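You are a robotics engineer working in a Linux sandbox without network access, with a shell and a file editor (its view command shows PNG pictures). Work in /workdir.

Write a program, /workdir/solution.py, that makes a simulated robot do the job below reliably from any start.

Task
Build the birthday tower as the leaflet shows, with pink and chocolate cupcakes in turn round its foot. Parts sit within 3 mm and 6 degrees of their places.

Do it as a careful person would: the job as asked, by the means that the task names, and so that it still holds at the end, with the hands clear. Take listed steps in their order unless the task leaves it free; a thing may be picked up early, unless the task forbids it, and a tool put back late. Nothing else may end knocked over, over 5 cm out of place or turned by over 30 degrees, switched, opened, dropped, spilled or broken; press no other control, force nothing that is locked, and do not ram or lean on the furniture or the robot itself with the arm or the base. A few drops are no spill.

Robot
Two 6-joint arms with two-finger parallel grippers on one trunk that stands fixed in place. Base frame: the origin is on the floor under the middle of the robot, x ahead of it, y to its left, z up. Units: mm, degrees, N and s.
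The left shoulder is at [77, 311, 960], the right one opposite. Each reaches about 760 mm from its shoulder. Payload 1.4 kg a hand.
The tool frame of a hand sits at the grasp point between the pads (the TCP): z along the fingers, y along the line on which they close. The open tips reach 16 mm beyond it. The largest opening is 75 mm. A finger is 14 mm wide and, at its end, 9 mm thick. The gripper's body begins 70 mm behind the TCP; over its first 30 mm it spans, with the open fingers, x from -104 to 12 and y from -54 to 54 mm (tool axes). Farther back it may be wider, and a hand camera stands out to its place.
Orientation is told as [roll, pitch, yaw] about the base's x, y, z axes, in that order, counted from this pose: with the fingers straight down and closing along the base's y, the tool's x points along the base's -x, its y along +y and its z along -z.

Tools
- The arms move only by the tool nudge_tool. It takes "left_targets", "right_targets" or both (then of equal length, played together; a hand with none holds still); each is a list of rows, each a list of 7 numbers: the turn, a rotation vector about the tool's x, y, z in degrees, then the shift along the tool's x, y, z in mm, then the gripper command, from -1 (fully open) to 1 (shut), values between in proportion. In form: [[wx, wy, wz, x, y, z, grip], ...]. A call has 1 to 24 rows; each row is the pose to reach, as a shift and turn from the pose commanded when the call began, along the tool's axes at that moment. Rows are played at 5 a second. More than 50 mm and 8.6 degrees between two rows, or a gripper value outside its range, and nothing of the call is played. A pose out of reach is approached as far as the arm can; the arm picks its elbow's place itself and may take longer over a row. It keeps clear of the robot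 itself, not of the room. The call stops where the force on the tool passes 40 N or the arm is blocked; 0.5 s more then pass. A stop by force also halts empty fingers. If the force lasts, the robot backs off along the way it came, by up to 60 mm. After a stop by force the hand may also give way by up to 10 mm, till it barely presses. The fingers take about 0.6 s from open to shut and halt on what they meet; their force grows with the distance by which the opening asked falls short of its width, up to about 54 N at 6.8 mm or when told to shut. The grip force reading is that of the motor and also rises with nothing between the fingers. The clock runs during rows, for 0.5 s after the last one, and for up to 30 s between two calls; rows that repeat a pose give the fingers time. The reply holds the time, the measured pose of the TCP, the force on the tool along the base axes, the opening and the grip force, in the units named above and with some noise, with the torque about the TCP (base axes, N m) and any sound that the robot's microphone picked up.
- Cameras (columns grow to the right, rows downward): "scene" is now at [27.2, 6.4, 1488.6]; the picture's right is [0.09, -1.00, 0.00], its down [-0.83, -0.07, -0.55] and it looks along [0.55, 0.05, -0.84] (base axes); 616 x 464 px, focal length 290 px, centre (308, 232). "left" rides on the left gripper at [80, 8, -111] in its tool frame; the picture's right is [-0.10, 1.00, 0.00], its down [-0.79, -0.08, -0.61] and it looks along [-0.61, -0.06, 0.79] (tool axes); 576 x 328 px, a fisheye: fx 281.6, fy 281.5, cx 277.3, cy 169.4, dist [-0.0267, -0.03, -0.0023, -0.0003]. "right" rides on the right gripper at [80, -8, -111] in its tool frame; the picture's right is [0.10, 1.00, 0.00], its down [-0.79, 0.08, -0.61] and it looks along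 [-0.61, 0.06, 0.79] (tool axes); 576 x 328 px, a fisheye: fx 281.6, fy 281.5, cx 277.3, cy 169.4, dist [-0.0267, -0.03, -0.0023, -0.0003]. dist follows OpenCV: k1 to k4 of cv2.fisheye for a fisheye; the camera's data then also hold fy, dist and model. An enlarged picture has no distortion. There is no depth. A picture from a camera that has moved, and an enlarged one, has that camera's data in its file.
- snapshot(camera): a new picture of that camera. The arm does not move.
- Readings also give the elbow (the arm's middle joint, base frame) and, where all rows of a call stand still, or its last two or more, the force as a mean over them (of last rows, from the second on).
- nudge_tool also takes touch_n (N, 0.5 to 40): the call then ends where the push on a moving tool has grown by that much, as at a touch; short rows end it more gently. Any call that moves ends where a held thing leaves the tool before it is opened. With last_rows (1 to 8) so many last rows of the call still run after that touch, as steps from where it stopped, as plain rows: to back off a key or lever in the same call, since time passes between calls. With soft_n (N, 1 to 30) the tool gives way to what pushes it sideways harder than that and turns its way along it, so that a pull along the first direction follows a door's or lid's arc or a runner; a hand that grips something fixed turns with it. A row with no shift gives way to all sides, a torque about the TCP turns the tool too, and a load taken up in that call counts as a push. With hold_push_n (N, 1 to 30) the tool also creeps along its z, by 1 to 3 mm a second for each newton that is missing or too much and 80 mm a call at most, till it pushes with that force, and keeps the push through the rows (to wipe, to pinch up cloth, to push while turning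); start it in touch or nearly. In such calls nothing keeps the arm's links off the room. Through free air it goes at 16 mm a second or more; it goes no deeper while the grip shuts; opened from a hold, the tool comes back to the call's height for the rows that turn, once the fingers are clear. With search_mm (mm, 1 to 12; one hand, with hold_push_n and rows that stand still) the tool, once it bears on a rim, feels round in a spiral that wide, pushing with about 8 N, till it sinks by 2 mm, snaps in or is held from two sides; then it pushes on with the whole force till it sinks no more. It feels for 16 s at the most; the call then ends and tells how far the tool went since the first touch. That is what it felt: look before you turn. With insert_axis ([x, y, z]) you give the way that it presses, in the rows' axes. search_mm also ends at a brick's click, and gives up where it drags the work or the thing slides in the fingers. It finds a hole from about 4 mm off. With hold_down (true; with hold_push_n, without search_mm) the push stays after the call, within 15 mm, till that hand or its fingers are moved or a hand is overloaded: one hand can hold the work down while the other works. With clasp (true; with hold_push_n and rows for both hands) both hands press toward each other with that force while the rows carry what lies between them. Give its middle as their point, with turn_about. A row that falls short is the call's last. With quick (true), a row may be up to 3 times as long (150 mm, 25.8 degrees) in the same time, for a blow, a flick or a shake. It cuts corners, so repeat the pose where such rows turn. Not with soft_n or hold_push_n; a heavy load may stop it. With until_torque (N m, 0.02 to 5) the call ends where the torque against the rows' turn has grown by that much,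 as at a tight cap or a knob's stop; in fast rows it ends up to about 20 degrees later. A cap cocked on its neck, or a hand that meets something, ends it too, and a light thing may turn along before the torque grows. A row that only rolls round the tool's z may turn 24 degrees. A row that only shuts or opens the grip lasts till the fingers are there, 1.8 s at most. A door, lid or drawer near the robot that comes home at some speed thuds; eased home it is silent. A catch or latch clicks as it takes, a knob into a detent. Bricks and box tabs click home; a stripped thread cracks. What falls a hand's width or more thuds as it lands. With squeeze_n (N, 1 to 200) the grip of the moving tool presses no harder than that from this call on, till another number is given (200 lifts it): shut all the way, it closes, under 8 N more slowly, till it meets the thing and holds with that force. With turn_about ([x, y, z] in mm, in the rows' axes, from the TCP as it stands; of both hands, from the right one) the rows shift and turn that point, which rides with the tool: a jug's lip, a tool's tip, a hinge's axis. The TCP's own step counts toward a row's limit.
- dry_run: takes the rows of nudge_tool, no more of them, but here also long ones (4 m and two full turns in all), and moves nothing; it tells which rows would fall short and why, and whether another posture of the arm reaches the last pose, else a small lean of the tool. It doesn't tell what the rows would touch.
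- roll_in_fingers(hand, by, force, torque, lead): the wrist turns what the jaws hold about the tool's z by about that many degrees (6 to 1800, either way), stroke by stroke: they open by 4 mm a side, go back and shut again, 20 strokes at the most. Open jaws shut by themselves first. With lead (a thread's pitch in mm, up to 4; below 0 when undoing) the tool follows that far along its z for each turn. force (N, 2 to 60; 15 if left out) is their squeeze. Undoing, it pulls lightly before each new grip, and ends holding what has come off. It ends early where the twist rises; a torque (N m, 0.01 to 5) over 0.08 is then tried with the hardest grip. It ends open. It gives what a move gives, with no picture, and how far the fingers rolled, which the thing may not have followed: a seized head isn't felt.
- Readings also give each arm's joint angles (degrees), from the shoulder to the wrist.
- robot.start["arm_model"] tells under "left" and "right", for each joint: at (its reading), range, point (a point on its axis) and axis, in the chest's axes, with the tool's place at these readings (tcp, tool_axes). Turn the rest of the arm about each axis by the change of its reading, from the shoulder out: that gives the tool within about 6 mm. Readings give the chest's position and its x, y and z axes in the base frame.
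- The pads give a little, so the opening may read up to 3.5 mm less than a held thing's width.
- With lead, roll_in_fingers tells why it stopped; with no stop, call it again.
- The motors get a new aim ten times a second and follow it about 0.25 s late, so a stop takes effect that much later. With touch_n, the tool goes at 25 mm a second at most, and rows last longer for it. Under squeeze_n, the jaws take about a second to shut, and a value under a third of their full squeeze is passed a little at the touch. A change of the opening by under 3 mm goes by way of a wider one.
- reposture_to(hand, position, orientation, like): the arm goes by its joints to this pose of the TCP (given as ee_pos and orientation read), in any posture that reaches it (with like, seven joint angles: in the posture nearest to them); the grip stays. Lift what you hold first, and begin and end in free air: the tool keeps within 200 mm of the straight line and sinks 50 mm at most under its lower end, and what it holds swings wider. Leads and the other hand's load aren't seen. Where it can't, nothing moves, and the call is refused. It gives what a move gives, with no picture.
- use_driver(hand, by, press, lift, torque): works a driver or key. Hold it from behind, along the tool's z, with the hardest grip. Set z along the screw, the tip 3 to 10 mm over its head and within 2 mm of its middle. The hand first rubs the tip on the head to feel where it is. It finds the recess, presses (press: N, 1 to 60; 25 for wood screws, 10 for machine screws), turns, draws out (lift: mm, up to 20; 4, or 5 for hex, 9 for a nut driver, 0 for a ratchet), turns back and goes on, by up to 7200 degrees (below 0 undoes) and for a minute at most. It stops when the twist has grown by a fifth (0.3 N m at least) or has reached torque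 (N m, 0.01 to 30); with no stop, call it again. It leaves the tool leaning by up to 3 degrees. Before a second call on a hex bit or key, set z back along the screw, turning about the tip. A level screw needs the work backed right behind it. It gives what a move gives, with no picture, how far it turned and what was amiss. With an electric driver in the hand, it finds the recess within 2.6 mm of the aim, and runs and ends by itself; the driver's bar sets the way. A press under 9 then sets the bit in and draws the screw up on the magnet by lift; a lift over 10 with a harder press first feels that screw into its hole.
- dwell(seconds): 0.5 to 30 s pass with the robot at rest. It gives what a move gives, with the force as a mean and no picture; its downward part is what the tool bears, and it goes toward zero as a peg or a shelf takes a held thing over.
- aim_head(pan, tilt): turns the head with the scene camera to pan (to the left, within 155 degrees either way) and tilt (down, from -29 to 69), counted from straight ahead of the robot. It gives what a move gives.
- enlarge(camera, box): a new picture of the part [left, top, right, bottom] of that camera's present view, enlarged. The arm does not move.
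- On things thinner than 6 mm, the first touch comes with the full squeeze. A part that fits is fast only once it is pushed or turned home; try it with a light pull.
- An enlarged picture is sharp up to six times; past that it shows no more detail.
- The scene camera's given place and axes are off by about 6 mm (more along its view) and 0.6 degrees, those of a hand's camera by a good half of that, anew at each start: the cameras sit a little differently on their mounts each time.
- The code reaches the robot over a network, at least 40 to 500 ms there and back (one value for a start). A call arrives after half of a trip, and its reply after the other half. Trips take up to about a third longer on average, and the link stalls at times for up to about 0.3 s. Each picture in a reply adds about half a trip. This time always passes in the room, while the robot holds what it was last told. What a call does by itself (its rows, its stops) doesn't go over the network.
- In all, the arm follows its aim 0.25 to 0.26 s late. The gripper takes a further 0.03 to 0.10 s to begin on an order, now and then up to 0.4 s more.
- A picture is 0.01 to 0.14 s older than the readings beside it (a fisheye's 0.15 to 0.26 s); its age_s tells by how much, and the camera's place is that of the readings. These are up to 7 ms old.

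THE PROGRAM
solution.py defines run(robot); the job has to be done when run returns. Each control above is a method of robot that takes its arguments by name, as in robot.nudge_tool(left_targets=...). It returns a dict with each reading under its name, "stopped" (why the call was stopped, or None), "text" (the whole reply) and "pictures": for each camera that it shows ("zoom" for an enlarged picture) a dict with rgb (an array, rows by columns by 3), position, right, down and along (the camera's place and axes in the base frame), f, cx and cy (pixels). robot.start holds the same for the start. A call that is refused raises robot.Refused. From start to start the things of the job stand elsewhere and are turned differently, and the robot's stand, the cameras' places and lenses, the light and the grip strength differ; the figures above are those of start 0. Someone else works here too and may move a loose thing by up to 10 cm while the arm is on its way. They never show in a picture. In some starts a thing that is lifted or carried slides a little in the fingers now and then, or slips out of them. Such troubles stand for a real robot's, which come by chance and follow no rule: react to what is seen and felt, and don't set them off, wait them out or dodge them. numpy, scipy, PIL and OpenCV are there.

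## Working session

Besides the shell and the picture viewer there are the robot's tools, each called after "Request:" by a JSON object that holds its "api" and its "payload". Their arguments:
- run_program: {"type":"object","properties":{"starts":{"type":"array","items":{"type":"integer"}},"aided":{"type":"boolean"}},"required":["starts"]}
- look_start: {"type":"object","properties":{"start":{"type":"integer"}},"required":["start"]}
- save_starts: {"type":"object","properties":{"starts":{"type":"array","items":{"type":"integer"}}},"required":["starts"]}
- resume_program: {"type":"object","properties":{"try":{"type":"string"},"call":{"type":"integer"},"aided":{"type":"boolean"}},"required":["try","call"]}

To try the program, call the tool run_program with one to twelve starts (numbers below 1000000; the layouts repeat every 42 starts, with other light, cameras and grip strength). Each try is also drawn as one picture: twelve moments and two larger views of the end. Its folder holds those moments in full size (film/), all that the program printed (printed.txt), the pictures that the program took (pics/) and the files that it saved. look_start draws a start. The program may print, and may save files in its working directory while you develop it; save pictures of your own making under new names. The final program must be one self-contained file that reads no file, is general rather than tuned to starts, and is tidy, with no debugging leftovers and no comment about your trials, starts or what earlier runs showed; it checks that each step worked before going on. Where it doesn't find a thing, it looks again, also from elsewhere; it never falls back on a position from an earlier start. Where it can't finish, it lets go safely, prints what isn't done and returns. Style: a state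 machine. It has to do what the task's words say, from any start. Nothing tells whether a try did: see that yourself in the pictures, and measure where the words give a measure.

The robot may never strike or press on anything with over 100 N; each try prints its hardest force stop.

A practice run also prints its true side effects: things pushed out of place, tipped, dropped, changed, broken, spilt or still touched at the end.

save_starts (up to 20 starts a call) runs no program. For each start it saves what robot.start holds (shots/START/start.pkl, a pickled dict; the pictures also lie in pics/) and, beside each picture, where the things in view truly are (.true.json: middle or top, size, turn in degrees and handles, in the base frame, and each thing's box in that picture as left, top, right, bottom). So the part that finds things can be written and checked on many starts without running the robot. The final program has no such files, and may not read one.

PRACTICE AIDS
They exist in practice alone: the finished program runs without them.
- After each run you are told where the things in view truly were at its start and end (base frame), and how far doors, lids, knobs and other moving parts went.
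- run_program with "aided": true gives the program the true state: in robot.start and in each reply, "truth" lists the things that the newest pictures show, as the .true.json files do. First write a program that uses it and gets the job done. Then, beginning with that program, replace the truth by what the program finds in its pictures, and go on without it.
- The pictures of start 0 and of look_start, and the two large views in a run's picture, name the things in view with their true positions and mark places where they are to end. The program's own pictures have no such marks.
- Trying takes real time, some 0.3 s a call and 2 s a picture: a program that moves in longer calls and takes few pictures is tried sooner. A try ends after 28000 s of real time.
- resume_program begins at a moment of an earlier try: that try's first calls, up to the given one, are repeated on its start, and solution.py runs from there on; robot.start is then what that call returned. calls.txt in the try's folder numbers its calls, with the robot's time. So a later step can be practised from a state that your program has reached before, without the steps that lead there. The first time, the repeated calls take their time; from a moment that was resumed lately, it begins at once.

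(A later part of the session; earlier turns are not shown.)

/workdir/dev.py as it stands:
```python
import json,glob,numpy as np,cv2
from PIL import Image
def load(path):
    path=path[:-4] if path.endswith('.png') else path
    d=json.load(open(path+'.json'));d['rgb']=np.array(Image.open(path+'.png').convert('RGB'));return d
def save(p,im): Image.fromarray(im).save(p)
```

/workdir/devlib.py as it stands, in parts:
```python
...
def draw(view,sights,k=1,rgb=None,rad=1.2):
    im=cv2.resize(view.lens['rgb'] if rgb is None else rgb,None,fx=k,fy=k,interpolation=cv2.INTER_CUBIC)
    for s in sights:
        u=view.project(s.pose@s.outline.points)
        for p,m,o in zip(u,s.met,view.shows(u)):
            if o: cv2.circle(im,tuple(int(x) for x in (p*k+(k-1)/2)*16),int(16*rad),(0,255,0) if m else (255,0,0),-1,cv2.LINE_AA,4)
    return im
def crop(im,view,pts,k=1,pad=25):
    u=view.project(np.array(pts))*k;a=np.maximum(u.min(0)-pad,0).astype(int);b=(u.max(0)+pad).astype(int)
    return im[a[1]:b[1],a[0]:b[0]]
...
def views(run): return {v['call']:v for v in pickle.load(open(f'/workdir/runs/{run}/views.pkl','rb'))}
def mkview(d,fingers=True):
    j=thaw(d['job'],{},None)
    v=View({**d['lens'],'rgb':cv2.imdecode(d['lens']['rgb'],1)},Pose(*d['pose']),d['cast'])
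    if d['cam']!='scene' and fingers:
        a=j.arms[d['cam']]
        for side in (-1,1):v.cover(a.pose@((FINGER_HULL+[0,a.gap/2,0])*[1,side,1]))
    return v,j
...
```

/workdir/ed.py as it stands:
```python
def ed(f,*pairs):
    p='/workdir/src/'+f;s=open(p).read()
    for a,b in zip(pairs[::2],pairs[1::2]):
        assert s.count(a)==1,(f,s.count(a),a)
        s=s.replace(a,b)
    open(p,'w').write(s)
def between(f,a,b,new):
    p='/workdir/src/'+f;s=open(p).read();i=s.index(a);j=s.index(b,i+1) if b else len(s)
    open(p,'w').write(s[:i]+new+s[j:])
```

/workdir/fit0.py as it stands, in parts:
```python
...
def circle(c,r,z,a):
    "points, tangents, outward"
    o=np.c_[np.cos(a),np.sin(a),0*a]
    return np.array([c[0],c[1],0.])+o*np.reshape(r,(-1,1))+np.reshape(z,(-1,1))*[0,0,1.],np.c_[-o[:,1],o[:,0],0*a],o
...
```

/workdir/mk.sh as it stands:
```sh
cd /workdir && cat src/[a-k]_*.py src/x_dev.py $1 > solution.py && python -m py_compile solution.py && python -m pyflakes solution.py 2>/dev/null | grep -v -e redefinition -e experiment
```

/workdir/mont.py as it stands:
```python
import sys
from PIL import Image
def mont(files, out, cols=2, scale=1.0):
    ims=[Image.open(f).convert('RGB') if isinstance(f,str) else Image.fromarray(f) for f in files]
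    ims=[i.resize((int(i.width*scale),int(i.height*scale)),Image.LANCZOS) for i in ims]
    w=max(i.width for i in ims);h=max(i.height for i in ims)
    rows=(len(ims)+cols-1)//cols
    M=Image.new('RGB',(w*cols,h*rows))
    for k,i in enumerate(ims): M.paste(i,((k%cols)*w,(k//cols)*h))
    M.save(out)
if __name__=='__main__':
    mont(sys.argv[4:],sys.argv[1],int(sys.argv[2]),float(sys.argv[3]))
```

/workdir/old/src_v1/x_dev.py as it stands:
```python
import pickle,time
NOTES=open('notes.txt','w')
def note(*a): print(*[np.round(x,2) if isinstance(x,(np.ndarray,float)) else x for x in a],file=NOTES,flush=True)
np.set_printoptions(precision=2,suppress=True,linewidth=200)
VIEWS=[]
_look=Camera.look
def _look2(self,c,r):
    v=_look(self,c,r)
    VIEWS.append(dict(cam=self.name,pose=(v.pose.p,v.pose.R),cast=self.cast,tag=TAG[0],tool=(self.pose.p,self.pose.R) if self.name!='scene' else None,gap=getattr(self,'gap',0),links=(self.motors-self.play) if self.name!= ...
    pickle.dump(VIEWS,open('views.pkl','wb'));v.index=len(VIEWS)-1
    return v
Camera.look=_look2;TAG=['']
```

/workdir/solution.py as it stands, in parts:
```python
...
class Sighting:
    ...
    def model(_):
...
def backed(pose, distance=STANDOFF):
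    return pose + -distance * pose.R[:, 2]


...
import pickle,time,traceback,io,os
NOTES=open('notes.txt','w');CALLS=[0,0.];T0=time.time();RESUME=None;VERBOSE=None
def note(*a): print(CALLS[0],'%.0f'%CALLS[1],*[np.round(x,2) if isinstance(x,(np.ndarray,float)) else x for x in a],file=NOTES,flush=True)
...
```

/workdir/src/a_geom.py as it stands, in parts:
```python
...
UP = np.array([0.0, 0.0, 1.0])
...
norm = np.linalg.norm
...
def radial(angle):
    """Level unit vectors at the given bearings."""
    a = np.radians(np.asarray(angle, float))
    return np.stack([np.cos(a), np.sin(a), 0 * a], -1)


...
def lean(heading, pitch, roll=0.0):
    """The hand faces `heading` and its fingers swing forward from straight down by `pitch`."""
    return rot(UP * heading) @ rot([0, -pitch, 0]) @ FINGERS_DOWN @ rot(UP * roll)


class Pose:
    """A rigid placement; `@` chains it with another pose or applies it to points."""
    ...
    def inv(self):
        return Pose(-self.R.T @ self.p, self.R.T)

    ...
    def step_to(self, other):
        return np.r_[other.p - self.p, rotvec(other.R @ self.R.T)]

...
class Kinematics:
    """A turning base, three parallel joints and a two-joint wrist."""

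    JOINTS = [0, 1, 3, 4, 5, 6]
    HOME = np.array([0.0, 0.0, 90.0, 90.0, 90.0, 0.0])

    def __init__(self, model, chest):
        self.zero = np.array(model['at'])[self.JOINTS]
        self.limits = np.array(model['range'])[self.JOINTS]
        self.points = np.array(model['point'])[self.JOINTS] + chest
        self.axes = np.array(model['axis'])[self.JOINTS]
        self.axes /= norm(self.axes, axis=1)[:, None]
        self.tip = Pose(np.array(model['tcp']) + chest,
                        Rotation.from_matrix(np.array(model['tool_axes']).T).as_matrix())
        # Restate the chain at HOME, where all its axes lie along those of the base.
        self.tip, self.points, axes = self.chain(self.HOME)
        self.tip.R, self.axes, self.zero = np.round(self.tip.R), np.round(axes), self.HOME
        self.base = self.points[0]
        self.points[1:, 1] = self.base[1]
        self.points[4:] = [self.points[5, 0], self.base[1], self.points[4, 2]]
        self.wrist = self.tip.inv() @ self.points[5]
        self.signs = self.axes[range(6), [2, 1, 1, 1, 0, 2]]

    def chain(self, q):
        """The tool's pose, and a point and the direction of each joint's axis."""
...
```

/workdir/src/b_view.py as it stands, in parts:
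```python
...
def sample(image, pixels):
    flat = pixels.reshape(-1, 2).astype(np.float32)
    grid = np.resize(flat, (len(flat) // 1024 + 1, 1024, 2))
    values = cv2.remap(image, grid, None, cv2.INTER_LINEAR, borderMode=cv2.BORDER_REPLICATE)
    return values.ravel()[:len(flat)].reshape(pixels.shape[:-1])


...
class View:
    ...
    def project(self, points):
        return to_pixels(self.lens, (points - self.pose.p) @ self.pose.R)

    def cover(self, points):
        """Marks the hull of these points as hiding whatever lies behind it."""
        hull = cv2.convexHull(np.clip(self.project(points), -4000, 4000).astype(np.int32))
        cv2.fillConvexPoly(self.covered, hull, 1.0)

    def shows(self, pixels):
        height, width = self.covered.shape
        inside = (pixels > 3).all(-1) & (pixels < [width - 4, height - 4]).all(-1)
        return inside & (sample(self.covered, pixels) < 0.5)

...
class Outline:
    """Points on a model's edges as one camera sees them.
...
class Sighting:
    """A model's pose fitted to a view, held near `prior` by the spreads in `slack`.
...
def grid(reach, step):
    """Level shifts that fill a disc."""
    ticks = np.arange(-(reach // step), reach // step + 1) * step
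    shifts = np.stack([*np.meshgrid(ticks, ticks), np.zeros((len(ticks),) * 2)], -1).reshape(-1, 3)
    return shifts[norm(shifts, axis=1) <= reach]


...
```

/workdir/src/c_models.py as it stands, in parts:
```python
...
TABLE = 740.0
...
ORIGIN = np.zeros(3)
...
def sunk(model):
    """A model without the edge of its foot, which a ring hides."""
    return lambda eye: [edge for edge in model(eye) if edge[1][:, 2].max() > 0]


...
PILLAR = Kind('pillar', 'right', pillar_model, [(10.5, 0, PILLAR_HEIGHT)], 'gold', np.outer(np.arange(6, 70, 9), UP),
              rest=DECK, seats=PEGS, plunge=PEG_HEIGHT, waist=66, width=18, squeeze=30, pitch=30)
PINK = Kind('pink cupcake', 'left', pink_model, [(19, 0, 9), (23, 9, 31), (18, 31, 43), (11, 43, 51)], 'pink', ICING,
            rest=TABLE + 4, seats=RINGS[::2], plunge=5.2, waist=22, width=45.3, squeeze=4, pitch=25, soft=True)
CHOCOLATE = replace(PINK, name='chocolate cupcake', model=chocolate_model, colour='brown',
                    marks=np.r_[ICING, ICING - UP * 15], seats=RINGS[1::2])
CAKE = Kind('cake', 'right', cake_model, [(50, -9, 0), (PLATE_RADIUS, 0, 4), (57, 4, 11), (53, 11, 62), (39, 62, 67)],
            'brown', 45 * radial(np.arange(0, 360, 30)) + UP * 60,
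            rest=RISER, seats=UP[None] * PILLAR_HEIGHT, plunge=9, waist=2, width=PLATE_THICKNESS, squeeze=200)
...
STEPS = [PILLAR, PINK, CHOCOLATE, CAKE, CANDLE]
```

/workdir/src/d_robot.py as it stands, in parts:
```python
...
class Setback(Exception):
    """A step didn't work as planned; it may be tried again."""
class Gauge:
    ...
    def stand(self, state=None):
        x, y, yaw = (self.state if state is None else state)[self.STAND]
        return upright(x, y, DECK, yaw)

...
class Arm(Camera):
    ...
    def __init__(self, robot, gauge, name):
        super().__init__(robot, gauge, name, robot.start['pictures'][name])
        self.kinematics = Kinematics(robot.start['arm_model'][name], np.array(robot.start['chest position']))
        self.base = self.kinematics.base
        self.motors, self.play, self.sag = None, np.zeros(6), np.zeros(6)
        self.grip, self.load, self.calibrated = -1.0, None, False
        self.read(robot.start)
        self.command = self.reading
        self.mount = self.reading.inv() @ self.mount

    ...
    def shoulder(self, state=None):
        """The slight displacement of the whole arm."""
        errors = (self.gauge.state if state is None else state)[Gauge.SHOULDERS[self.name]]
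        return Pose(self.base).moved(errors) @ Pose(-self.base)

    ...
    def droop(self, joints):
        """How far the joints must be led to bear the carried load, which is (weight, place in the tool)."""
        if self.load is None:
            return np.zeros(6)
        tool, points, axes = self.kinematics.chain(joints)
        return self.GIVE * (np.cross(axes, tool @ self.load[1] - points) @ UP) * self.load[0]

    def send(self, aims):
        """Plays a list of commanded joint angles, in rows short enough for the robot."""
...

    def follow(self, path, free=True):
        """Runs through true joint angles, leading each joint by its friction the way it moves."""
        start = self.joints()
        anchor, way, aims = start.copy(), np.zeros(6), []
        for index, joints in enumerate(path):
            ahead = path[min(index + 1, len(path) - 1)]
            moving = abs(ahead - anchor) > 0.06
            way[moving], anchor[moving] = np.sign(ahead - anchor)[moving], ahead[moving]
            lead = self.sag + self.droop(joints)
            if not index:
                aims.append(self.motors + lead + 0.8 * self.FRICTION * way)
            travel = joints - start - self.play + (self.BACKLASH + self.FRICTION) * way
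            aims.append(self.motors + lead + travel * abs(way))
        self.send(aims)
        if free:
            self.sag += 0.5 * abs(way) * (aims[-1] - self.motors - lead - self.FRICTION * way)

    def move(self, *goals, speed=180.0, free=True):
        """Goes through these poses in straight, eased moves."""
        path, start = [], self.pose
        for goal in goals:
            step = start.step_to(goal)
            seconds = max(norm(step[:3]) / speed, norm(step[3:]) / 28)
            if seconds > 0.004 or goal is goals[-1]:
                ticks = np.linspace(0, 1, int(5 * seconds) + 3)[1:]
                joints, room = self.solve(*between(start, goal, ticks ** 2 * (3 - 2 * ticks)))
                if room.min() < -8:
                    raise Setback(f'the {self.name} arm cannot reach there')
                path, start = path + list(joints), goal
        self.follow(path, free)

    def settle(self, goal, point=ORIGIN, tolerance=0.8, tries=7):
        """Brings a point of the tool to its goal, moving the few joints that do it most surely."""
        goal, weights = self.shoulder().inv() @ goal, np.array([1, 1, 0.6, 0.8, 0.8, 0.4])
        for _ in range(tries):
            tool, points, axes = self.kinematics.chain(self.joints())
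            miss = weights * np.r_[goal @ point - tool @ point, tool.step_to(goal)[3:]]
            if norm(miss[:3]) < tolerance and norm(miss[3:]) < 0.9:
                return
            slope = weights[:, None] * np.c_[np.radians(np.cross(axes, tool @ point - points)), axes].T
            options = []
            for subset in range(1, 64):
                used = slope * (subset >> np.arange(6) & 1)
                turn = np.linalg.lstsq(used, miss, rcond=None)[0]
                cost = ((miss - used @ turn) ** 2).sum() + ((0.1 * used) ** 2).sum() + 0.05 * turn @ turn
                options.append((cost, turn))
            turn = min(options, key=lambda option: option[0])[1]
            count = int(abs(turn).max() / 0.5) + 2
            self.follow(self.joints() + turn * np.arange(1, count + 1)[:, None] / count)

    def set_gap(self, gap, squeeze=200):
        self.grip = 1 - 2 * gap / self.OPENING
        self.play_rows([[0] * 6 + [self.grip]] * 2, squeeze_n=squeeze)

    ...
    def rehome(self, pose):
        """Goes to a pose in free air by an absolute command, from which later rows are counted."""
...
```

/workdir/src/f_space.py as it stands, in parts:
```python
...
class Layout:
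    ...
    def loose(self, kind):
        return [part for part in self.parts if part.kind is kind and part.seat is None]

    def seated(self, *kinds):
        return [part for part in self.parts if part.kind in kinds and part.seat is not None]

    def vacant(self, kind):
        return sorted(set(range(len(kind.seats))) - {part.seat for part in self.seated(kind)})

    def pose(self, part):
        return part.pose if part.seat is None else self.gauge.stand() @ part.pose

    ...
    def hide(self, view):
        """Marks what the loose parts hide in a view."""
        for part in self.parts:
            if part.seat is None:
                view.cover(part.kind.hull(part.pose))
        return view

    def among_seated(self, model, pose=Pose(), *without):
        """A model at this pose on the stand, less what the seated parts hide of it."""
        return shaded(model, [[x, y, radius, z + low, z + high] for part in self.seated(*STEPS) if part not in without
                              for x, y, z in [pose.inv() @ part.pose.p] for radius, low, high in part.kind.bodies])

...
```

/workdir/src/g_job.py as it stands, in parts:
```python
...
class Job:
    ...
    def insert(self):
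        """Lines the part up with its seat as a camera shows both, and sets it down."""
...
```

```bash
cd /workdir && export OMP_NUM_THREADS=1 && cp src/d_robot.py old/d_robot_031.py && python - <<'E'
from ed import *
between('d_robot.py','    def follow(self','    def move(self','''    def follow(self, path, free=True):
        """Runs through true joint angles, leading each joint by its friction the way it moves."""
        start = self.joints()
        anchor, way, aims = start.copy(), np.zeros(6), []
        short = np.abs(np.subtract(path, start)).max(0) < 1.5
        self.friction = np.where(short, self.friction, (self.friction + self.FRICTION) / 2)
        for index, joints in enumerate(path):
            ahead = path[min(index + 1, len(path) - 1)]
            moving = abs(ahead - anchor) > 0.06
            way[moving], anchor[moving] = np.sign(ahead - anchor)[moving], ahead[moving]
            lead = self.sag + self.droop(joints)
            if not index:
                aims.append(self.motors + lead + 0.8 * self.friction * way)
            travel = joints - start - self.play + (self.BACKLASH + self.friction) * way
            aims.append(self.motors + lead + travel * abs(way))
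        self.send(aims)
        if free:
            lag = abs(way) * (aims[-1] - self.motors - lead - self.friction * way)
            self.sag += np.where(short, 0.3, 0.5) * lag
            self.friction = np.clip(self.friction + 0.3 * short * lag * way, 0.3 * self.FRICTION, 1.5 * self.FRICTION)

''')
between('d_robot.py','    def settle(self','    def set_gap','''    def settle(self, goal, point=ORIGIN, tolerance=0.8):
        """Brings a point of the tool to its goal, moving the few joints that do it most surely."""
        goal, weights = self.shoulder().inv() @ goal, np.array([1, 1, 0.6, 0.7, 0.7, 0.4])
        for patience in 1.12 ** np.arange(10):
            joints = self.joints()
            tool, points, axes = self.kinematics.chain(joints)
            miss = weights * np.r_[goal @ point - tool @ point, tool.step_to(goal)[3:]]
            if norm(miss[:3]) < tolerance * patience and norm(miss[3:]) < patience:
                return
            slope = weights[:, None] * np.c_[np.radians(np.cross(axes, tool @ point - points)), axes].T
            scatter = np.full(6, 0.1)
            scatter[2] = 0.12 / np.sin(np.radians(min(self.kinematics.bend(joints), 90))) ** 2
            options = []
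            for subset in range(1, 64):
                used = slope * (subset >> np.arange(6) & 1)
                turn = np.linalg.lstsq(used, miss, rcond=None)[0]
                cost = ((miss - used @ turn) ** 2).sum() + ((scatter * used) ** 2).sum() + 0.05 * turn @ turn
                options.append((cost, turn))
            turn = min(options, key=lambda option: option[0])[1]
            count = int(abs(turn).max() / 0.5) + 2
            self.follow(joints + turn * np.arange(1, count + 1)[:, None] / count)
        raise Setback(f'the {self.name} hand does not come to rest in its place')

''')
ed('d_robot.py','self.motors, self.play, self.sag = None, np.zeros(6), np.zeros(6)','self.motors, self.play, self.sag, self.friction = None, np.zeros(6), np.zeros(6), self.FRICTION')
E
python - <<'E'
import sys;sys.path.insert(0,'/workdir')
from devlib import *
for s in ('left','right'):
    K=Kinematics(start(0)['arm_model'][s],np.array(start(0)['chest position']))
    flat=(K.points-K.base)@[1j,0,1];u,f,h=np.diff(flat[1:5]);print(K.limits.T,K.signs,np.degrees(np.angle(f/u)),abs(u),abs(f),abs(h),K.points)
E
```

```text
[[-148.  -88.    2.  -88.    2. -118.]
 [ 173.  118.  175.   88.  178.  118.]] [-1.  1.  1.  1.  1.  1.] 76.25388503501097 264.0159948651623 252.26124887571063 73.93007776623824 [[  60.    299.9   919.  ]
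 [  80.    299.9   959.9 ]
 [  79.99  299.9  1223.92]
 [ 325.03  299.9  1283.87]
 [ 325.01  299.9  1209.94]
 [ 325.01  299.9  1209.94]]
[[-148.  -88.    2.  -88.    2. -118.]
 [ 173.  118.  175.   88.  178.  118.]] [ 1.  1.  1.  1. -1. -1.] 76.26252554401994 264.0298654809242 252.33172545660386 74.00051815455728 [[  60.   -300.1   919.  ]
 [  80.05 -300.1   959.9 ]
 [  79.92 -300.1  1223.93]
 [ 325.01 -300.1  1283.97]
 [ 324.95 -300.1  1209.97]
 [ 324.95 -300.1  1209.97]]
```

```bash
cd /workdir && export OMP_NUM_THREADS=1 && python - <<'E'
from ed import *
ed('d_robot.py','np.radians(min(self.kinematics.bend(joints), 90))','np.radians(np.clip(joints[2] - Kinematics.STRAIGHT, 15, 90))')
ed('a_geom.py','''    HOME = np.array([0.0, 0.0, 90.0, 90.0, 90.0, 0.0])
''','''    HOME = np.array([0.0, 0.0, 90.0, 90.0, 90.0, 0.0])
    STRAIGHT, FOLDED = 14.0, 170.0      # the elbow's angle with the arm stretched out, and touching itself
''','''        self.points = np.array(model['point'])''','''        self.limits[2, 1] = self.FOLDED
        self.points = np.array(model['point'])''')
E
cat > src/x_t.py <<'E'
def experiment(job):
    a=job.arms['left'];job.arm=a;rng=np.random.default_rng(1)
    a.rehome(Pose([500,311,950],lean(0,25)))
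    for i in range(36):
        far=i%3
        g=Pose([rng.uniform(*[(400,550),(570,620),(620,650)][far]),rng.uniform(250,350),830],lean(rng.uniform(-10,10),25))
        a.move(backed(g));a.move(backed(g,12),g,speed=70)
        try:a.settle(g,tolerance=0.7)
        except Setback as s:note('FAIL')
        note('elbow',a.joints()[2],a.friction,a.sag)
E
sh mk.sh src/x_t.py; sed -i "s/RESUME=None/RESUME=('031_start12',35,-1)/" solution.py; grep -n "STATE" runs/031_start12/notes.txt | head; cat runs/031_start12/calls.txt | sed -n 30,48p
```

```text
1:0 0 STATE survey
8:10 4 STATE calibrate
16:21 50 STATE calibrate
24:35 82 STATE survey
31:44 91 STATE choose
32:44 91 STATE turn
39:57 137 STATE choose
41:59 145 STATE fetch
45:66 159 STATE carry
46:68 166 STATE insert
30 74.5 s nudge_tool
31 74.6 s enlarge
32 78.3 s nudge_tool
33 78.4 s enlarge
34 82.3 s nudge_tool
35 82.5 s enlarge
36 88.6 s nudge_tool
37 89.8 s nudge_tool
38 90.7 s reposture_to
39 90.8 s enlarge
40 91.1 s enlarge
41 91.2 s enlarge
42 91.5 s enlarge
43 91.7 s enlarge
44 91.9 s enlarge
45 117.3 s nudge_tool
46 122.4 s nudge_tool
47 122.5 s enlarge
48 124.9 s nudge_tool
```

```bash
cd /workdir && sh mk.sh src/x_t.py
```

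```text
(no output)
```

Request:
{"api": "run_program", "payload": {"starts": [12]}}

```text
start 12: the program crashed; ended at 70 s after 43 calls; force stops 0; side effects: none; picture: runs/035_start12/film.png
truly, at the start (base frame, mm): blue tower stand middle [515.0, 13.0, 759.0], turned -93.0 degrees; pink cupcake middle [401.0, 309.0, 769.0], turned -20.0 degrees; chocolate cupcake middle [414.0, 220.0, 769.0], turned 46.0 degrees; pink cupcake middle [490.0, 218.0, 769.0], turned 93.0 degrees; chocolate cupcake middle [492.0, 296.0, 769.0], turned 140.0 degrees; pink cupcake middle [568.0, 309.0, 769.0], turned -97.0 degrees; chocolate cupcake middle [563.0, 192.0, 769.0], turned -164.0 degrees; pink cupcake middle [644.0, 293.0, 769.0], turned -79.0 degrees; chocolate cupcake middle [642.0, 215.0, 769.0], turned -32.0 degrees; gold pillar middle [497.0, -224.0, 809.0], turned -116.0 degrees; striped candle middle [452.0, -202.0, 786.0], turned -116.0 degrees; gold pillar middle [476.0, -267.0, 809.0], turned -116.0 degrees; striped candle middle [431.0, -246.0, 786.0], turned -116.0 degrees; gold pillar middle [456.0, -310.0, 809.0], turned -116.0 degrees; striped candle middle [411.0, -289.0, 786.0], turned -116.0 degrees; gold pillar middle [435.0, -354.0, 809.0], turned -116.0 degrees
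truly, at the end (base frame, mm): blue tower stand middle [515.0, 13.0, 759.0], turned -93.0 degrees; pink cupcake middle [401.0, 309.0, 769.0], turned -20.0 degrees; chocolate cupcake middle [414.0, 220.0, 769.0], turned 46.0 degrees; pink cupcake middle [490.0, 218.0, 769.0], turned 93.0 degrees; chocolate cupcake middle [533.0, 250.0, 769.0], turned 138.0 degrees; pink cupcake middle [568.0, 309.0, 769.0], turned -97.0 degrees; chocolate cupcake middle [563.0, 192.0, 769.0], turned -164.0 degrees; pink cupcake middle [644.0, 293.0, 769.0], turned -79.0 degrees; chocolate cupcake middle [642.0, 215.0, 769.0], turned -32.0 degrees; gold pillar middle [497.0, -224.0, 809.0], turned -116.0 degrees; striped candle middle [452.0, -202.0, 786.0], turned -116.0 degrees; gold pillar middle [476.0, -267.0, 809.0], turned -116.0 degrees; striped candle middle [431.0, -246.0, 786.0], turned -116.0 degrees; gold pillar middle [456.0, -310.0, 809.0], turned -116.0 degrees; striped candle middle [411.0, -289.0, 786.0], turned -116.0 degrees; gold pillar middle [435.0, -354.0, 809.0], turned -116.0 degrees
Traceback (most recent call last):
  File "solution.py", line 1658, in run
    if 'experiment' in globals():experiment(JOB[0])
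                                 ~~~~~~~~~~^^^^^^^^
  File "solution.py", line 1669, in experiment
    a.move(backed(g));a.move(backed(g,12),g,speed=70)
                      ~~~~~~^^^^^^^^^^^^^^^^^^^^^^^^^
  File "solution.py", line 809, in move
    raise Setback(f'the {self.name} arm cannot reach there')
<run_path>.Setback: the left arm cannot reach there
```

```bash
cd /workdir && cat $(ls -d runs/* | tail -1)/notes.txt | cut -c1-150 | paste - - | cut -c1-200
```

```text
4 6   settle 1 [-0.25 -1.01 -0.04] [-0.59 -0.12 -0.31] [ 0.02 -0.06 -0.01]	4 6 elbow 106.32 [0.24 0.72 0.55 0.5  0.34 0.42] [ 0.01 -0.17  0.13 -0.07  0.03 -0.02]
10 15   settle 4 [-0.29 -0.94 -1.72] [-0.57 -0.03 -0.86] [0.09 0.06 0.14]	10 15 elbow 51.44 [0.24 0.68 0.6  0.33 0.29 0.25] [ 0.04  0.31 -0.46  0.28  0.   -0.03]
21 32   settle 9 [ 3.12 -0.71  5.91] [ 0.22 -0.07  2.31] [ 0.16 -0.37  0.22]	21 32 elbow 19.85 [0.28 1.08 0.62 0.75 0.28 0.29] [ 0.01  0.43 -0.61 -0.07  0.01 -0.03]
25 39   settle 2 [-3.48 -0.21  2.56] [ 0.23 -0.16 -0.47] [ 0.3  -0.16 -0.29]	25 39 elbow 126.71 [0.24 0.77 0.57 0.67 0.34 0.2 ] [-0.13  0.13 -0.11 -0.09 -0.06 -0.11]
32 51   settle 5 [-0.93 -0.96 -0.8 ] [-0.94 -0.5   0.47] [0.62 0.63 0.04]	32 51 elbow 69.1 [0.27 0.74 0.61 0.27 0.29 0.34] [-0.1  -0.09  0.26  0.01 -0.01 -0.09]
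37 59   settle 3 [-4.1   0.5  -2.73] [ 0.47  0.04 -1.42] [-0.24  0.08  0.44]	37 59 elbow 38.44 [0.24 0.84 0.62 0.53 0.33 0.29] [ 0.05 -0.14  0.3   0.04  0.06  0.2 ]
40 65   settle 1 [-0.23  1.3   1.6 ] [-0.69  0.26  0.07] [-0.06  0.06 -0.27]	40 65 elbow 119.97 [0.27 0.79 0.63 0.51 0.36 0.4 ] [ 0.03 -0.17  0.04 -0.05  0.08 -0.02]
42 68   settle 0 [-0.45 -0.23 -0.6 ] [-0.45 -0.23 -0.6 ] [-0.14  0.22 -0.17]	42 68 elbow 69.75 [0.27 0.74 0.62 0.5  0.37 0.44] [ 0.02  0.   -0.   -0.07 -0.04 -0.05]
43 70 Traceback (most recent call last):	  File "solution.py", line 1658, in run
    if 'experiment' in globals():experiment(JOB[0])	                                 ~~~~~~~~~~^^^^^^^^
  File "solution.py", line 1669, in experiment	    a.move(backed(g));a.move(backed(g,12),g,speed=70)
                      ~~~~~~^^^^^^^^^^^^^^^^^^^^^^^^^	  File "solution.py", line 809, in move
    raise Setback(f'the {self.name} arm cannot reach there')	<run_path>.Setback: the left arm cannot reach there
	
```

```bash
cd /workdir && cat > src/x_t.py <<'E'
def experiment(job):
    a=job.arms['left'];job.arm=a;rng=np.random.default_rng(1)
    a.rehome(Pose([500,311,1000],lean(0,25)))
    for i in range(42):
        lo,hi=[(80,150),(55,75),(38,55)][i%3]
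        while 1:
            g=Pose([rng.uniform(350,700),rng.uniform(150,350),880],lean(rng.uniform(-10,10),rng.uniform(20,40)))
            if lo<a.kinematics.joints(g)[2]<hi:break
        a.move(backed(g));a.move(backed(g,12),g,speed=70)
        try:a.settle(g,tolerance=0.7)
        except Setback as s:note('FAIL')
        note('elbow',a.joints()[2],a.friction)
E
sh mk.sh src/x_t.py
```

```text
(no output)
```

Request:
{"api": "run_program", "payload": {"starts": [12]}}

```text
start 12: the program ran to its end; ended at 331 s after 203 calls; force stops 0; side effects: none; picture: runs/036_start12/film.png
truly, at the start (base frame, mm): blue tower stand middle [515.0, 13.0, 759.0], turned -93.0 degrees; pink cupcake middle [401.0, 309.0, 769.0], turned -20.0 degrees; chocolate cupcake middle [414.0, 220.0, 769.0], turned 46.0 degrees; pink cupcake middle [490.0, 218.0, 769.0], turned 93.0 degrees; chocolate cupcake middle [492.0, 296.0, 769.0], turned 140.0 degrees; pink cupcake middle [568.0, 309.0, 769.0], turned -97.0 degrees; chocolate cupcake middle [563.0, 192.0, 769.0], turned -164.0 degrees; pink cupcake middle [644.0, 293.0, 769.0], turned -79.0 degrees; chocolate cupcake middle [642.0, 215.0, 769.0], turned -32.0 degrees; gold pillar middle [497.0, -224.0, 809.0], turned -116.0 degrees; striped candle middle [452.0, -202.0, 786.0], turned -116.0 degrees; gold pillar middle [476.0, -267.0, 809.0], turned -116.0 degrees; striped candle middle [431.0, -246.0, 786.0], turned -116.0 degrees; gold pillar middle [456.0, -310.0, 809.0], turned -116.0 degrees; striped candle middle [411.0, -289.0, 786.0], turned -116.0 degrees; gold pillar middle [435.0, -354.0, 809.0], turned -116.0 degrees
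truly, at the end (base frame, mm): blue tower stand middle [515.0, 13.0, 759.0], turned -93.0 degrees; pink cupcake middle [401.0, 309.0, 769.0], turned -20.0 degrees; chocolate cupcake middle [414.0, 220.0, 769.0], turned 46.0 degrees; pink cupcake middle [490.0, 218.0, 769.0], turned 93.0 degrees; chocolate cupcake middle [492.0, 296.0, 769.0], turned 140.0 degrees; pink cupcake middle [568.0, 309.0, 769.0], turned -97.0 degrees; chocolate cupcake middle [563.0, 192.0, 769.0], turned -164.0 degrees; pink cupcake middle [644.0, 293.0, 769.0], turned -79.0 degrees; chocolate cupcake middle [642.0, 215.0, 769.0], turned -32.0 degrees; gold pillar middle [497.0, -224.0, 809.0], turned -116.0 degrees; striped candle middle [452.0, -202.0, 786.0], turned -116.0 degrees; gold pillar middle [476.0, -267.0, 809.0], turned -116.0 degrees; striped candle middle [431.0, -246.0, 786.0], turned -116.0 degrees; gold pillar middle [456.0, -310.0, 809.0], turned -116.0 degrees; striped candle middle [411.0, -289.0, 786.0], turned -116.0 degrees; gold pillar middle [435.0, -354.0, 809.0], turned -116.0 degrees
```

```bash
cd /workdir && cat $(ls -d runs/* | tail -1)/notes.txt | cut -d' ' -f3- | paste - - | cut -c1-150
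```

```text
  settle 2 [-0.31 -1.48  0.14] [-0.41 -0.39  0.1 ] [ 0.34 -0.19  0.22]	elbow 103.97 [0.3  0.72 0.62 0.54 0.5  0.37]
  settle 0 [-0.44 -0.39  0.22] [-0.44 -0.39  0.22] [-0.01  0.23 -0.3 ]	elbow 68.06 [0.28 0.72 0.62 0.51 0.44 0.28]
  settle 1 [ 0.47  1.06 -1.56] [-0.72 -0.13  0.02] [-0.    0.37 -0.1 ]	elbow 53.85 [0.26 0.7  0.62 0.42 0.32 0.3 ]
  settle 1 [2.28 0.34 3.17] [ 0.37 -0.13  0.77] [-0.1   0.07 -0.14]	elbow 133.76 [0.25 0.75 0.54 0.49 0.33 0.13]
  settle 7 [-0.54  1.27 -0.81] [ 0.36  0.1  -0.34] [-0.75 -1.04  0.09]	elbow 53.04 [0.28 0.65 0.31 0.24 0.38 0.37]
  settle 3 [-1.78  0.91 -2.68] [ 0.04  0.11 -1.51] [-0.16  0.15 -0.69]	elbow 43.6 [0.3  0.71 0.46 0.15 0.41 0.27]
  settle 1 [-0.93 -1.6  -0.43] [ 0.24 -0.13 -0.23] [ 0.49 -0.4   0.24]	elbow 106.42 [0.35 0.72 0.43 0.38 0.49 0.37]
  settle 5 [-0.46  2.24 -1.72] [-0.37  0.21 -1.54] [-0.25 -0.66 -0.06]	elbow 68.26 [0.27 0.66 0.57 0.15 0.43 0.35]
  settle 7 [-2.06  0.08 -1.53] [-1.2   0.    0.77] [-0.04 -1.4   0.15]	elbow 45.11 [0.26 0.53 0.42 0.18 0.34 0.27]
  settle 1 [-0.85  0.77 -0.64] [ 0.39 -0.42 -0.09] [-0.43 -0.25 -0.1 ]	elbow 129.39 [0.3  0.67 0.57 0.38 0.38 0.31]
  settle 2 [-2.23  0.66 -1.94] [ 0.06  0.04 -0.42] [-0.03 -0.09  0.12]	elbow 58.3 [0.2  0.71 0.61 0.26 0.24 0.23]
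  settle 1 [-0.11 -0.43 -1.8 ] [-0.07 -0.44 -0.27] [ 0.07  0.05 -0.32]	elbow 49.36 [0.22 0.71 0.62 0.44 0.32 0.33]
  settle 0 [ 0.41  0.03 -0.23] [ 0.41  0.03 -0.23] [ 0.06 -0.11 -0.11]	elbow 99.68 [0.23 0.72 0.62 0.48 0.39 0.3 ]
  settle 2 [-1.77 -1.85 -2.04] [-0.49 -0.17  0.28] [ 0.53 -0.33 -0.36]	elbow 55.49 [0.29 0.69 0.54 0.28 0.36 0.33]
  settle 2 [ 0.25 -1.08 -1.48] [ 0.04 -0.14 -0.99] [ 0.44 -0.09 -0.16]	elbow 43.48 [0.23 0.64 0.6  0.58 0.42 0.32]
  settle 4 [-1.26 -1.75 -1.47] [-0.36  0.06  0.34] [ 0.34 -0.19  0.75]	elbow 105.31 [0.16 0.69 0.54 0.42 0.45 0.22]
  settle 3 [-0.26  1.56 -1.77] [-0.82  0.23 -0.17] [-0.05 -0.   -0.45]	elbow 62.42 [0.22 0.74 0.6  0.4  0.43 0.23]
  settle 2 [-1.88  0.28 -3.74] [ 0.34 -0.02  0.44] [-0.32 -0.21 -0.43]	elbow 53.69 [0.24 0.75 0.57 0.43 0.27 0.3 ]
  settle 2 [ 1.35 -0.41  2.34] [0.45 0.15 0.81] [ 0.23 -0.4  -0.67]	elbow 123.17 [0.24 0.85 0.61 0.49 0.32 0.22]
  settle 2 [-1.86  0.13 -2.5 ] [ 0.36 -0.04 -0.95] [-0.08 -0.07 -0.06]	elbow 55.82 [0.25 0.73 0.62 0.45 0.38 0.26]
  settle 5 [-0.98 -0.75 -1.71] [-0.92 -0.09  0.11] [-0.01 -0.39  0.22]	elbow 36.23 [0.24 0.57 0.62 0.24 0.38 0.27]
  settle 3 [-0.79  2.71 -1.84] [0.06 0.97 0.06] [-0.75 -0.19 -0.84]	elbow 118.6 [0.36 0.71 0.4  0.56 0.45 0.29]
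  settle 3 [-1.17  0.58 -1.6 ] [-0.53 -0.08 -0.03] [ 0.02 -0.48  0.28]	elbow 63.78 [0.29 0.59 0.34 0.15 0.27 0.26]
  settle 3 [-1.36 -0.06 -4.56] [-0.07 -0.15  0.63] [ 0.19 -0.17 -0.26]	elbow 53.07 [0.27 0.71 0.55 0.46 0.32 0.25]
  settle 2 [-2.1   0.51 -0.85] [ 0.28 -0.22  0.35] [-0.29 -0.62 -0.16]	elbow 108.79 [0.27 0.72 0.6  0.66 0.45 0.33]
  settle 3 [-0.18  0.74 -1.15] [-0.78  0.31 -0.55] [-0.04  0.3  -0.  ]	elbow 58.61 [0.27 0.66 0.62 0.47 0.42 0.33]
  settle 4 [-0.94 -0.2  -3.39] [ 0.84 -0.3   0.74] [-0.16 -0.41 -0.48]	elbow 52.63 [0.26 0.78 0.62 0.37 0.28 0.22]
  settle 1 [ 2.59 -1.09  3.92] [-0.18 -0.25 -1.07] [-0.05  0.28  0.08]	elbow 124.33 [0.24 0.67 0.58 0.46 0.41 0.27]
  settle 1 [-1.07 -0.5  -1.93] [ 0.28 -0.15 -1.13] [ 0.28 -0.19 -0.32]	elbow 72.99 [0.26 0.75 0.61 0.45 0.45 0.32]
  settle 7 [ 0.37  0.06 -1.86] [-0.55 -0.    0.24] [ 0.04 -0.77 -0.13]	elbow 39.31 [0.24 0.44 0.62 0.38 0.42 0.3 ]
  settle 1 [-2.91  1.24 -1.81] [ 0.57 -0.52 -0.01] [-0.4  -0.6  -0.14]	elbow 104.79 [0.27 0.67 0.62 0.46 0.35 0.34]
  settle 1 [-0.29 -0.49 -0.93] [-0.11 -0.27 -0.83] [ 0.1   0.2  -0.08]	elbow 67.51 [0.24 0.71 0.62 0.51 0.28 0.37]
  settle 7 [ 0.4   1.43 -1.39] [0.33 0.1  1.1 ] [-0.38  0.19 -0.25]	elbow 52.43 [0.29 1.03 0.62 0.55 0.41 0.28]
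  settle 2 [ 2.62 -0.35  2.99] [-0.85 -0.2  -0.11] [ 0.28  0.63 -0.01]	elbow 141.0 [0.25 0.7  0.49 0.51 0.31 0.2 ]
  settle 0 [ 0.3   0.25 -0.96] [ 0.3   0.25 -0.96] [0.23 0.15 0.08]	elbow 67.42 [0.24 0.72 0.59 0.5  0.32 0.26]
  settle 0 [ 0.11 -0.46 -0.57] [ 0.11 -0.46 -0.57] [-0.1  -0.02 -0.34]	elbow 46.42 [0.23 0.72 0.61 0.5  0.3  0.23]
  settle 2 [-0.05  2.21 -0.9 ] [ 0.5  -0.05  0.87] [-0.59 -0.64 -1.18]	elbow 127.08 [0.36 0.7  0.37 0.44 0.44 0.28]
  settle 4 [ 0.21 -0.2  -1.24] [-0.45  0.03  0.3 ] [-0.25 -0.26 -0.42]	elbow 66.12 [0.34 0.74 0.56 0.53 0.3  0.22]
FAIL	elbow 39.03 [0.31 0.48 0.6  0.29 0.36 0.24]
  settle 6 [-2.57 -0.4  -5.34] [-1.19 -0.21 -0.41] [-0.03 -0.3  -0.32]	elbow 84.43 [0.27 0.69 0.39 0.43 0.36 0.21]
  settle 2 [-1.38 -0.18 -2.08] [ 0.08 -0.23  0.13] [ 0.26 -0.4  -0.6 ]	elbow 73.67 [0.22 0.75 0.34 0.4  0.34 0.25]
  settle 3 [-1.27  0.92 -1.07] [ 0.58 -0.16 -0.59] [ 0.01 -0.04 -0.58]	elbow 53.35 [0.24 0.73 0.55 0.33 0.24 0.27]
real 195.63 cpu 2.93	
```

```bash
cd /workdir && export OMP_NUM_THREADS=1 && cat > tmp/c4.py <<'E'
import sys;sys.path.insert(0,'/workdir')
from devlib import *
ims=[]
for s in (0,1,3,4,5,6,7,8,9,10,11,12):
    V=views(f'031_start{s}');c=sorted(k for k in V if V[k]['tag']=='pano')[1];v,j=mkview(V[c]);L=j.layout
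    st=j.gauge.stand();v.cover(st@np.r_[135*radial(np.arange(0,360,15)),135*radial(np.arange(0,360,15))-UP*22])
    cake=L.loose(CAKE)[0].pose.p
    cells=grid(330,6)+[700,30,TABLE];cells=cells[(cells[:,0]>st.p[0]+100)&(abs(cells[:,1]-st.p[1]-20)<130)]
    L.hide(v)
    px=v.project(cells)
    l=v.tints['light'];edge=cv2.blur(abs(l-cv2.blur(l,(9,9))),(7,7))
    e=sample(edge,px);ok=v.shows(px)
    hit=ok&(e>0.03)
    im=v.lens['rgb'].copy()
    for p in px[hit]:cv2.circle(im,tuple(int(x) for x in p),3,(255,0,0),-1)
    print(s,st.p[:2].round(),cake[:2].round(),np.percentile(cells[hit,0],[0,2,5,10]),L.fixtures['leaflet'][0][0]-50,np.percentile(e[ok],[10,50,90]).round(3))
    ims.append(cv2.resize(im[:700,300:1500],None,fx=.4,fy=.4))
cv2.imwrite('tmp/o.png',np.vstack([np.hstack(ims[i:i+4]) for i in range(0,12,4)])[...,::-1])
E
python tmp/c4.py
```

```text
0 [579.   6.] [ 633. -288.] [766. 772. 778. 790.] 747.1582620803771 [0.   0.04 0.16]
1 [367. -46.] [ 541. -321.] [664. 676. 682. 694.] 640.9451261203241 [0.   0.01 0.11]
3 [494. -85.] [ 524. -382.] [706. 718. 724. 736.] 667.1469109309995 [0.   0.03 0.14]
4 [520.  57.] [ 599. -241.] [748. 760. 766. 772.] 699.4001121865463 [0.   0.01 0.13]
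5 [495.  45.] [ 571. -200.] [670. 682. 694. 706.] 670.5412101258295 [0.   0.03 0.12]
6 [538.  28.] [ 559. -286.] [742. 748. 748. 760.] 701.4895557991506 [0.   0.02 0.13]
7 [501. -48.] [ 623. -332.] [748. 754. 760. 766.] 722.5106316267055 [0.   0.01 0.13]
8 [627. -53.] [ 654. -349.] [814. 814. 820. 826.] 806.748802754569 [0.   0.04 0.13]
9 [565. -50.] [ 655. -371.] [784. 790. 796. 802.] 754.743316655394 [0.   0.01 0.13]
10 [485. 102.] [ 543. -146.] [730. 742. 748. 754.] 652.751598635725 [0.   0.01 0.11]
11 [494.  17.] [ 635. -238.] [784. 790. 796. 802.] 734.6478908759174 [0.   0.01 0.13]
12 [510.   9.] [ 657. -289.] [664.  718.  724.  736.6] 757.0200313604298 [0.   0.05 0.15]
```

View /workdir/tmp/o.png

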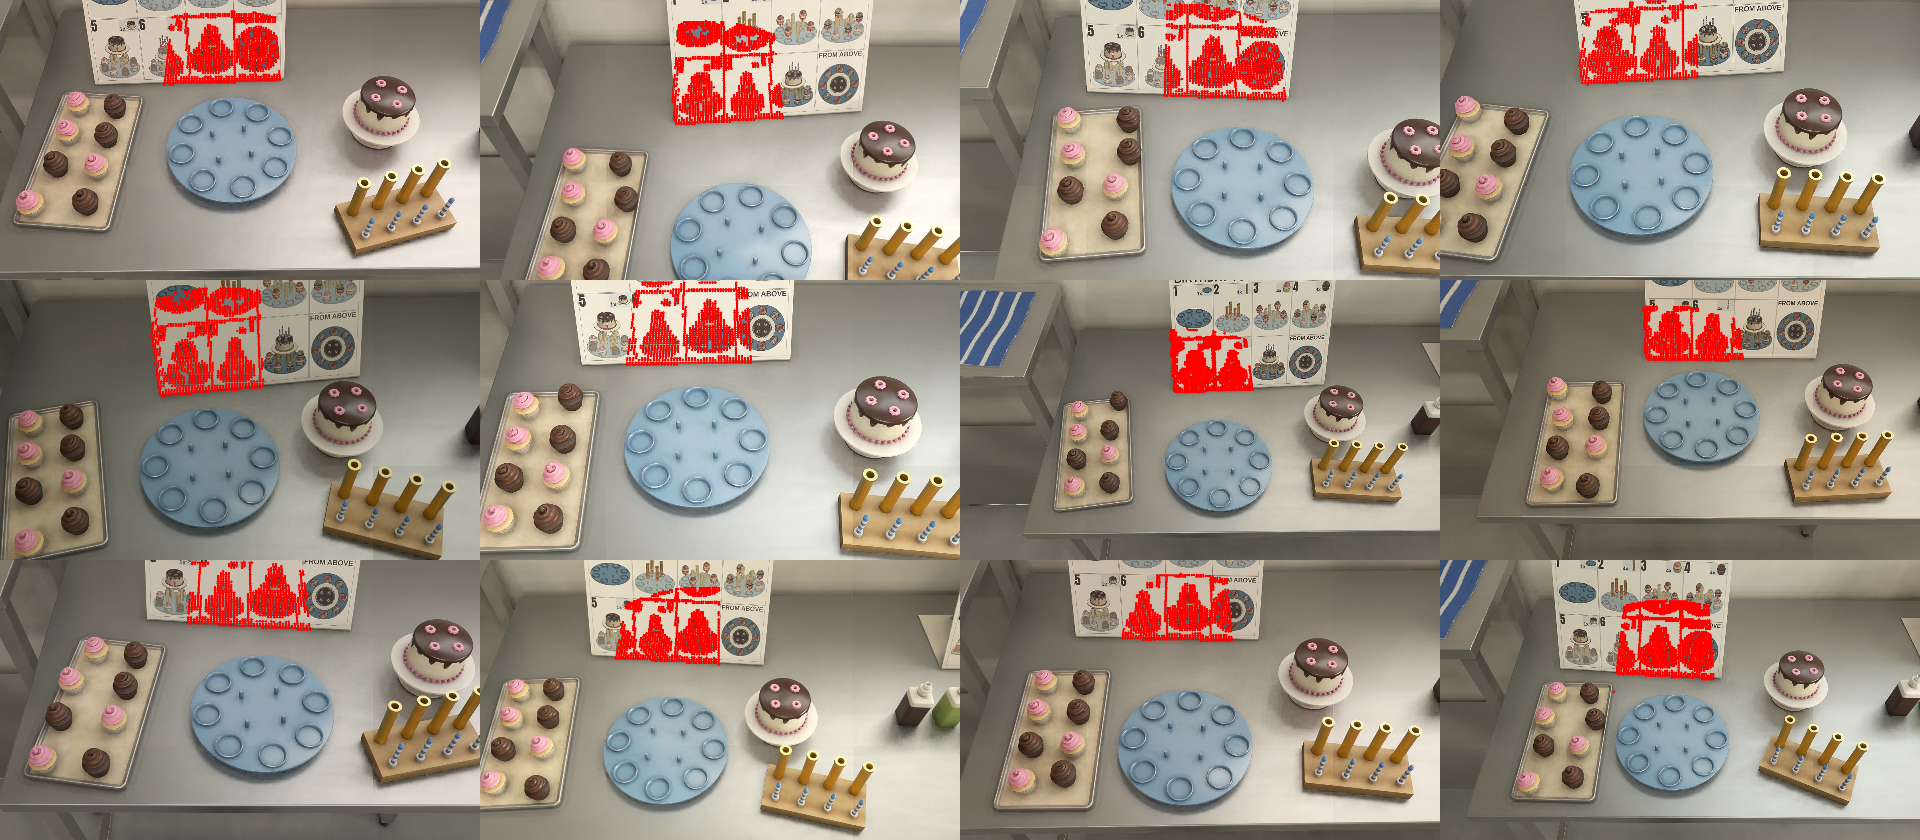

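```bash
cd /workdir && export OMP_NUM_THREADS=1 && cat > tmp/c5.py <<'E'
import sys;sys.path.insert(0,'/workdir')
from devlib import *
ims=[]
for s,c in ((0,295),(3,339),(10,380),(12,304),(9,420),(1,159),(1,409)):
    V=views(f'031_start{s}');v,j=mkview(V[c]);L=j.layout
    out=[];S=[]
    for p in L.seated(*STEPS):
        k=p.kind;model=L.among_seated(sunk(k.model) if k.soft else k.model,p.pose,p)
        if k is CAKE:model=L.among_seated(k.model,p.pose,*L.seated(PILLAR,PINK,CHOCOLATE,CAKE))
        try:
            g=Sighting(v,model,L.pose(p),[2,2,1,1,1,3],(6,4,3,2));n=len(Outline(v,k.model,L.pose(p)).points)
            out.append('%s %.2f(%d%%) %.1f'%(k.name[:4],g.share,100*len(g.met)/n,norm(g.pose.p-L.pose(p).p)));S.append(g)
        except Exception as e:out.append(k.name[:4]+' '+type(e).__name__)
    for k in STEPS[:3]:
        for seat in L.vacant(k):
            pose=Pose(k.seats[seat]);model=L.among_seated(sunk(k.model) if k.soft else k.model,pose)
            g=Sighting(v,model,j.gauge.stand()@pose,[2,2,1,1,1,3],(6,4,3,2));out.append('VACANT %s %.2f'%(k.name[:4],g.share))
    print(s,*out,sep=' | ')
    ims.append(cv2.resize(crop(draw(v,S,1,rad=1),v,j.gauge.stand()@np.r_[130*radial(np.arange(0,360,30)),[[60,0,180]]]),(480,480)))
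ims.append(ims[0]*0)
cv2.imwrite('tmp/o.png',np.vstack([np.hstack(ims[i:i+4]) for i in range(0,8,4)])[...,::-1])
E
python tmp/c5.py
```

```text
0 | pill 0.85(100%) 2.1 | pill 0.76(100%) 1.4 | pill 0.69(100%) 1.9 | pill 0.77(100%) 2.2 | pink 0.84(88%) 1.6 | pink 0.85(74%) 0.6 | pink 0.82(88%) 1.0 | pink 0.91(80%) 1.4 | VACANT choc 0.11 | VACANT choc 0.04 | VACANT choc 0.03 | VACANT choc 0.26
3 | pill 0.71(100%) 1.2 | pill 0.65(100%) 0.9 | pill 0.77(100%) 1.1 | pill 0.71(100%) 1.0 | pink 0.77(88%) 1.3 | pink 0.87(88%) 0.8 | pink 0.79(74%) 1.6 | pink 0.76(78%) 2.9 | choc 0.97(65%) 2.6 | choc 0.80(79%) 1.9 | choc 0.91(79%) 0.1 | VACANT choc 0.04
10 | pill ValueError | pill 0.91(14%) 1.7 | pill ValueError | pill 1.00(36%) 1.8 | pink 0.73(88%) 2.7 | pink 0.89(40%) 1.6 | pink 0.71(10%) 1.3 | pink 0.77(88%) 1.6 | choc 0.62(68%) 1.4 | choc ValueError | choc 0.80(79%) 0.4 | choc 0.78(79%) 1.0 | cake 0.87(100%) 1.1
12 | pill 0.69(100%) 2.0 | pill 0.72(100%) 1.2 | pill 0.83(94%) 1.6 | pill 0.70(85%) 1.9 | pink 0.96(72%) 1.6 | pink 0.77(88%) 1.5 | pink 0.76(88%) 0.2 | VACANT pink 0.08 | VACANT choc 0.04 | VACANT choc 0.06 | VACANT choc 0.20 | VACANT choc 0.22
9 | pill 0.69(100%) 0.9 | pill 0.64(100%) 1.1 | pill 0.66(90%) 0.5 | pill 0.73(100%) 1.1 | pink 0.92(88%) 2.3 | pink 0.90(88%) 2.0 | pink 0.85(65%) 2.0 | pink 0.87(74%) 3.4 | choc 0.94(62%) 2.9 | choc 0.91(79%) 1.6 | choc 0.98(79%) 1.9 | choc 0.93(79%) 2.9
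1 | pill 0.67(100%) 2.1 | pill 0.65(100%) 2.4 | pill 0.69(86%) 2.0 | pill 0.76(100%) 1.3 | VACANT pink 0.04 | VACANT pink 0.08 | VACANT pink 0.11 | VACANT pink 0.13 | VACANT choc 0.00 | VACANT choc 0.13 | VACANT choc 0.07 | VACANT choc 0.07
1 | pill 0.80(100%) 1.5 | pill 0.77(100%) 1.5 | pill 0.73(100%) 1.8 | pill 0.75(100%) 0.4 | pink 0.81(88%) 1.7 | pink 0.92(88%) 0.3 | pink 0.85(75%) 0.5 | pink 0.84(88%) 1.4 | choc 0.89(79%) 1.1 | choc 0.97(51%) 2.1 | choc 0.87(79%) 2.4 | choc 0.89(79%) 1.0
```

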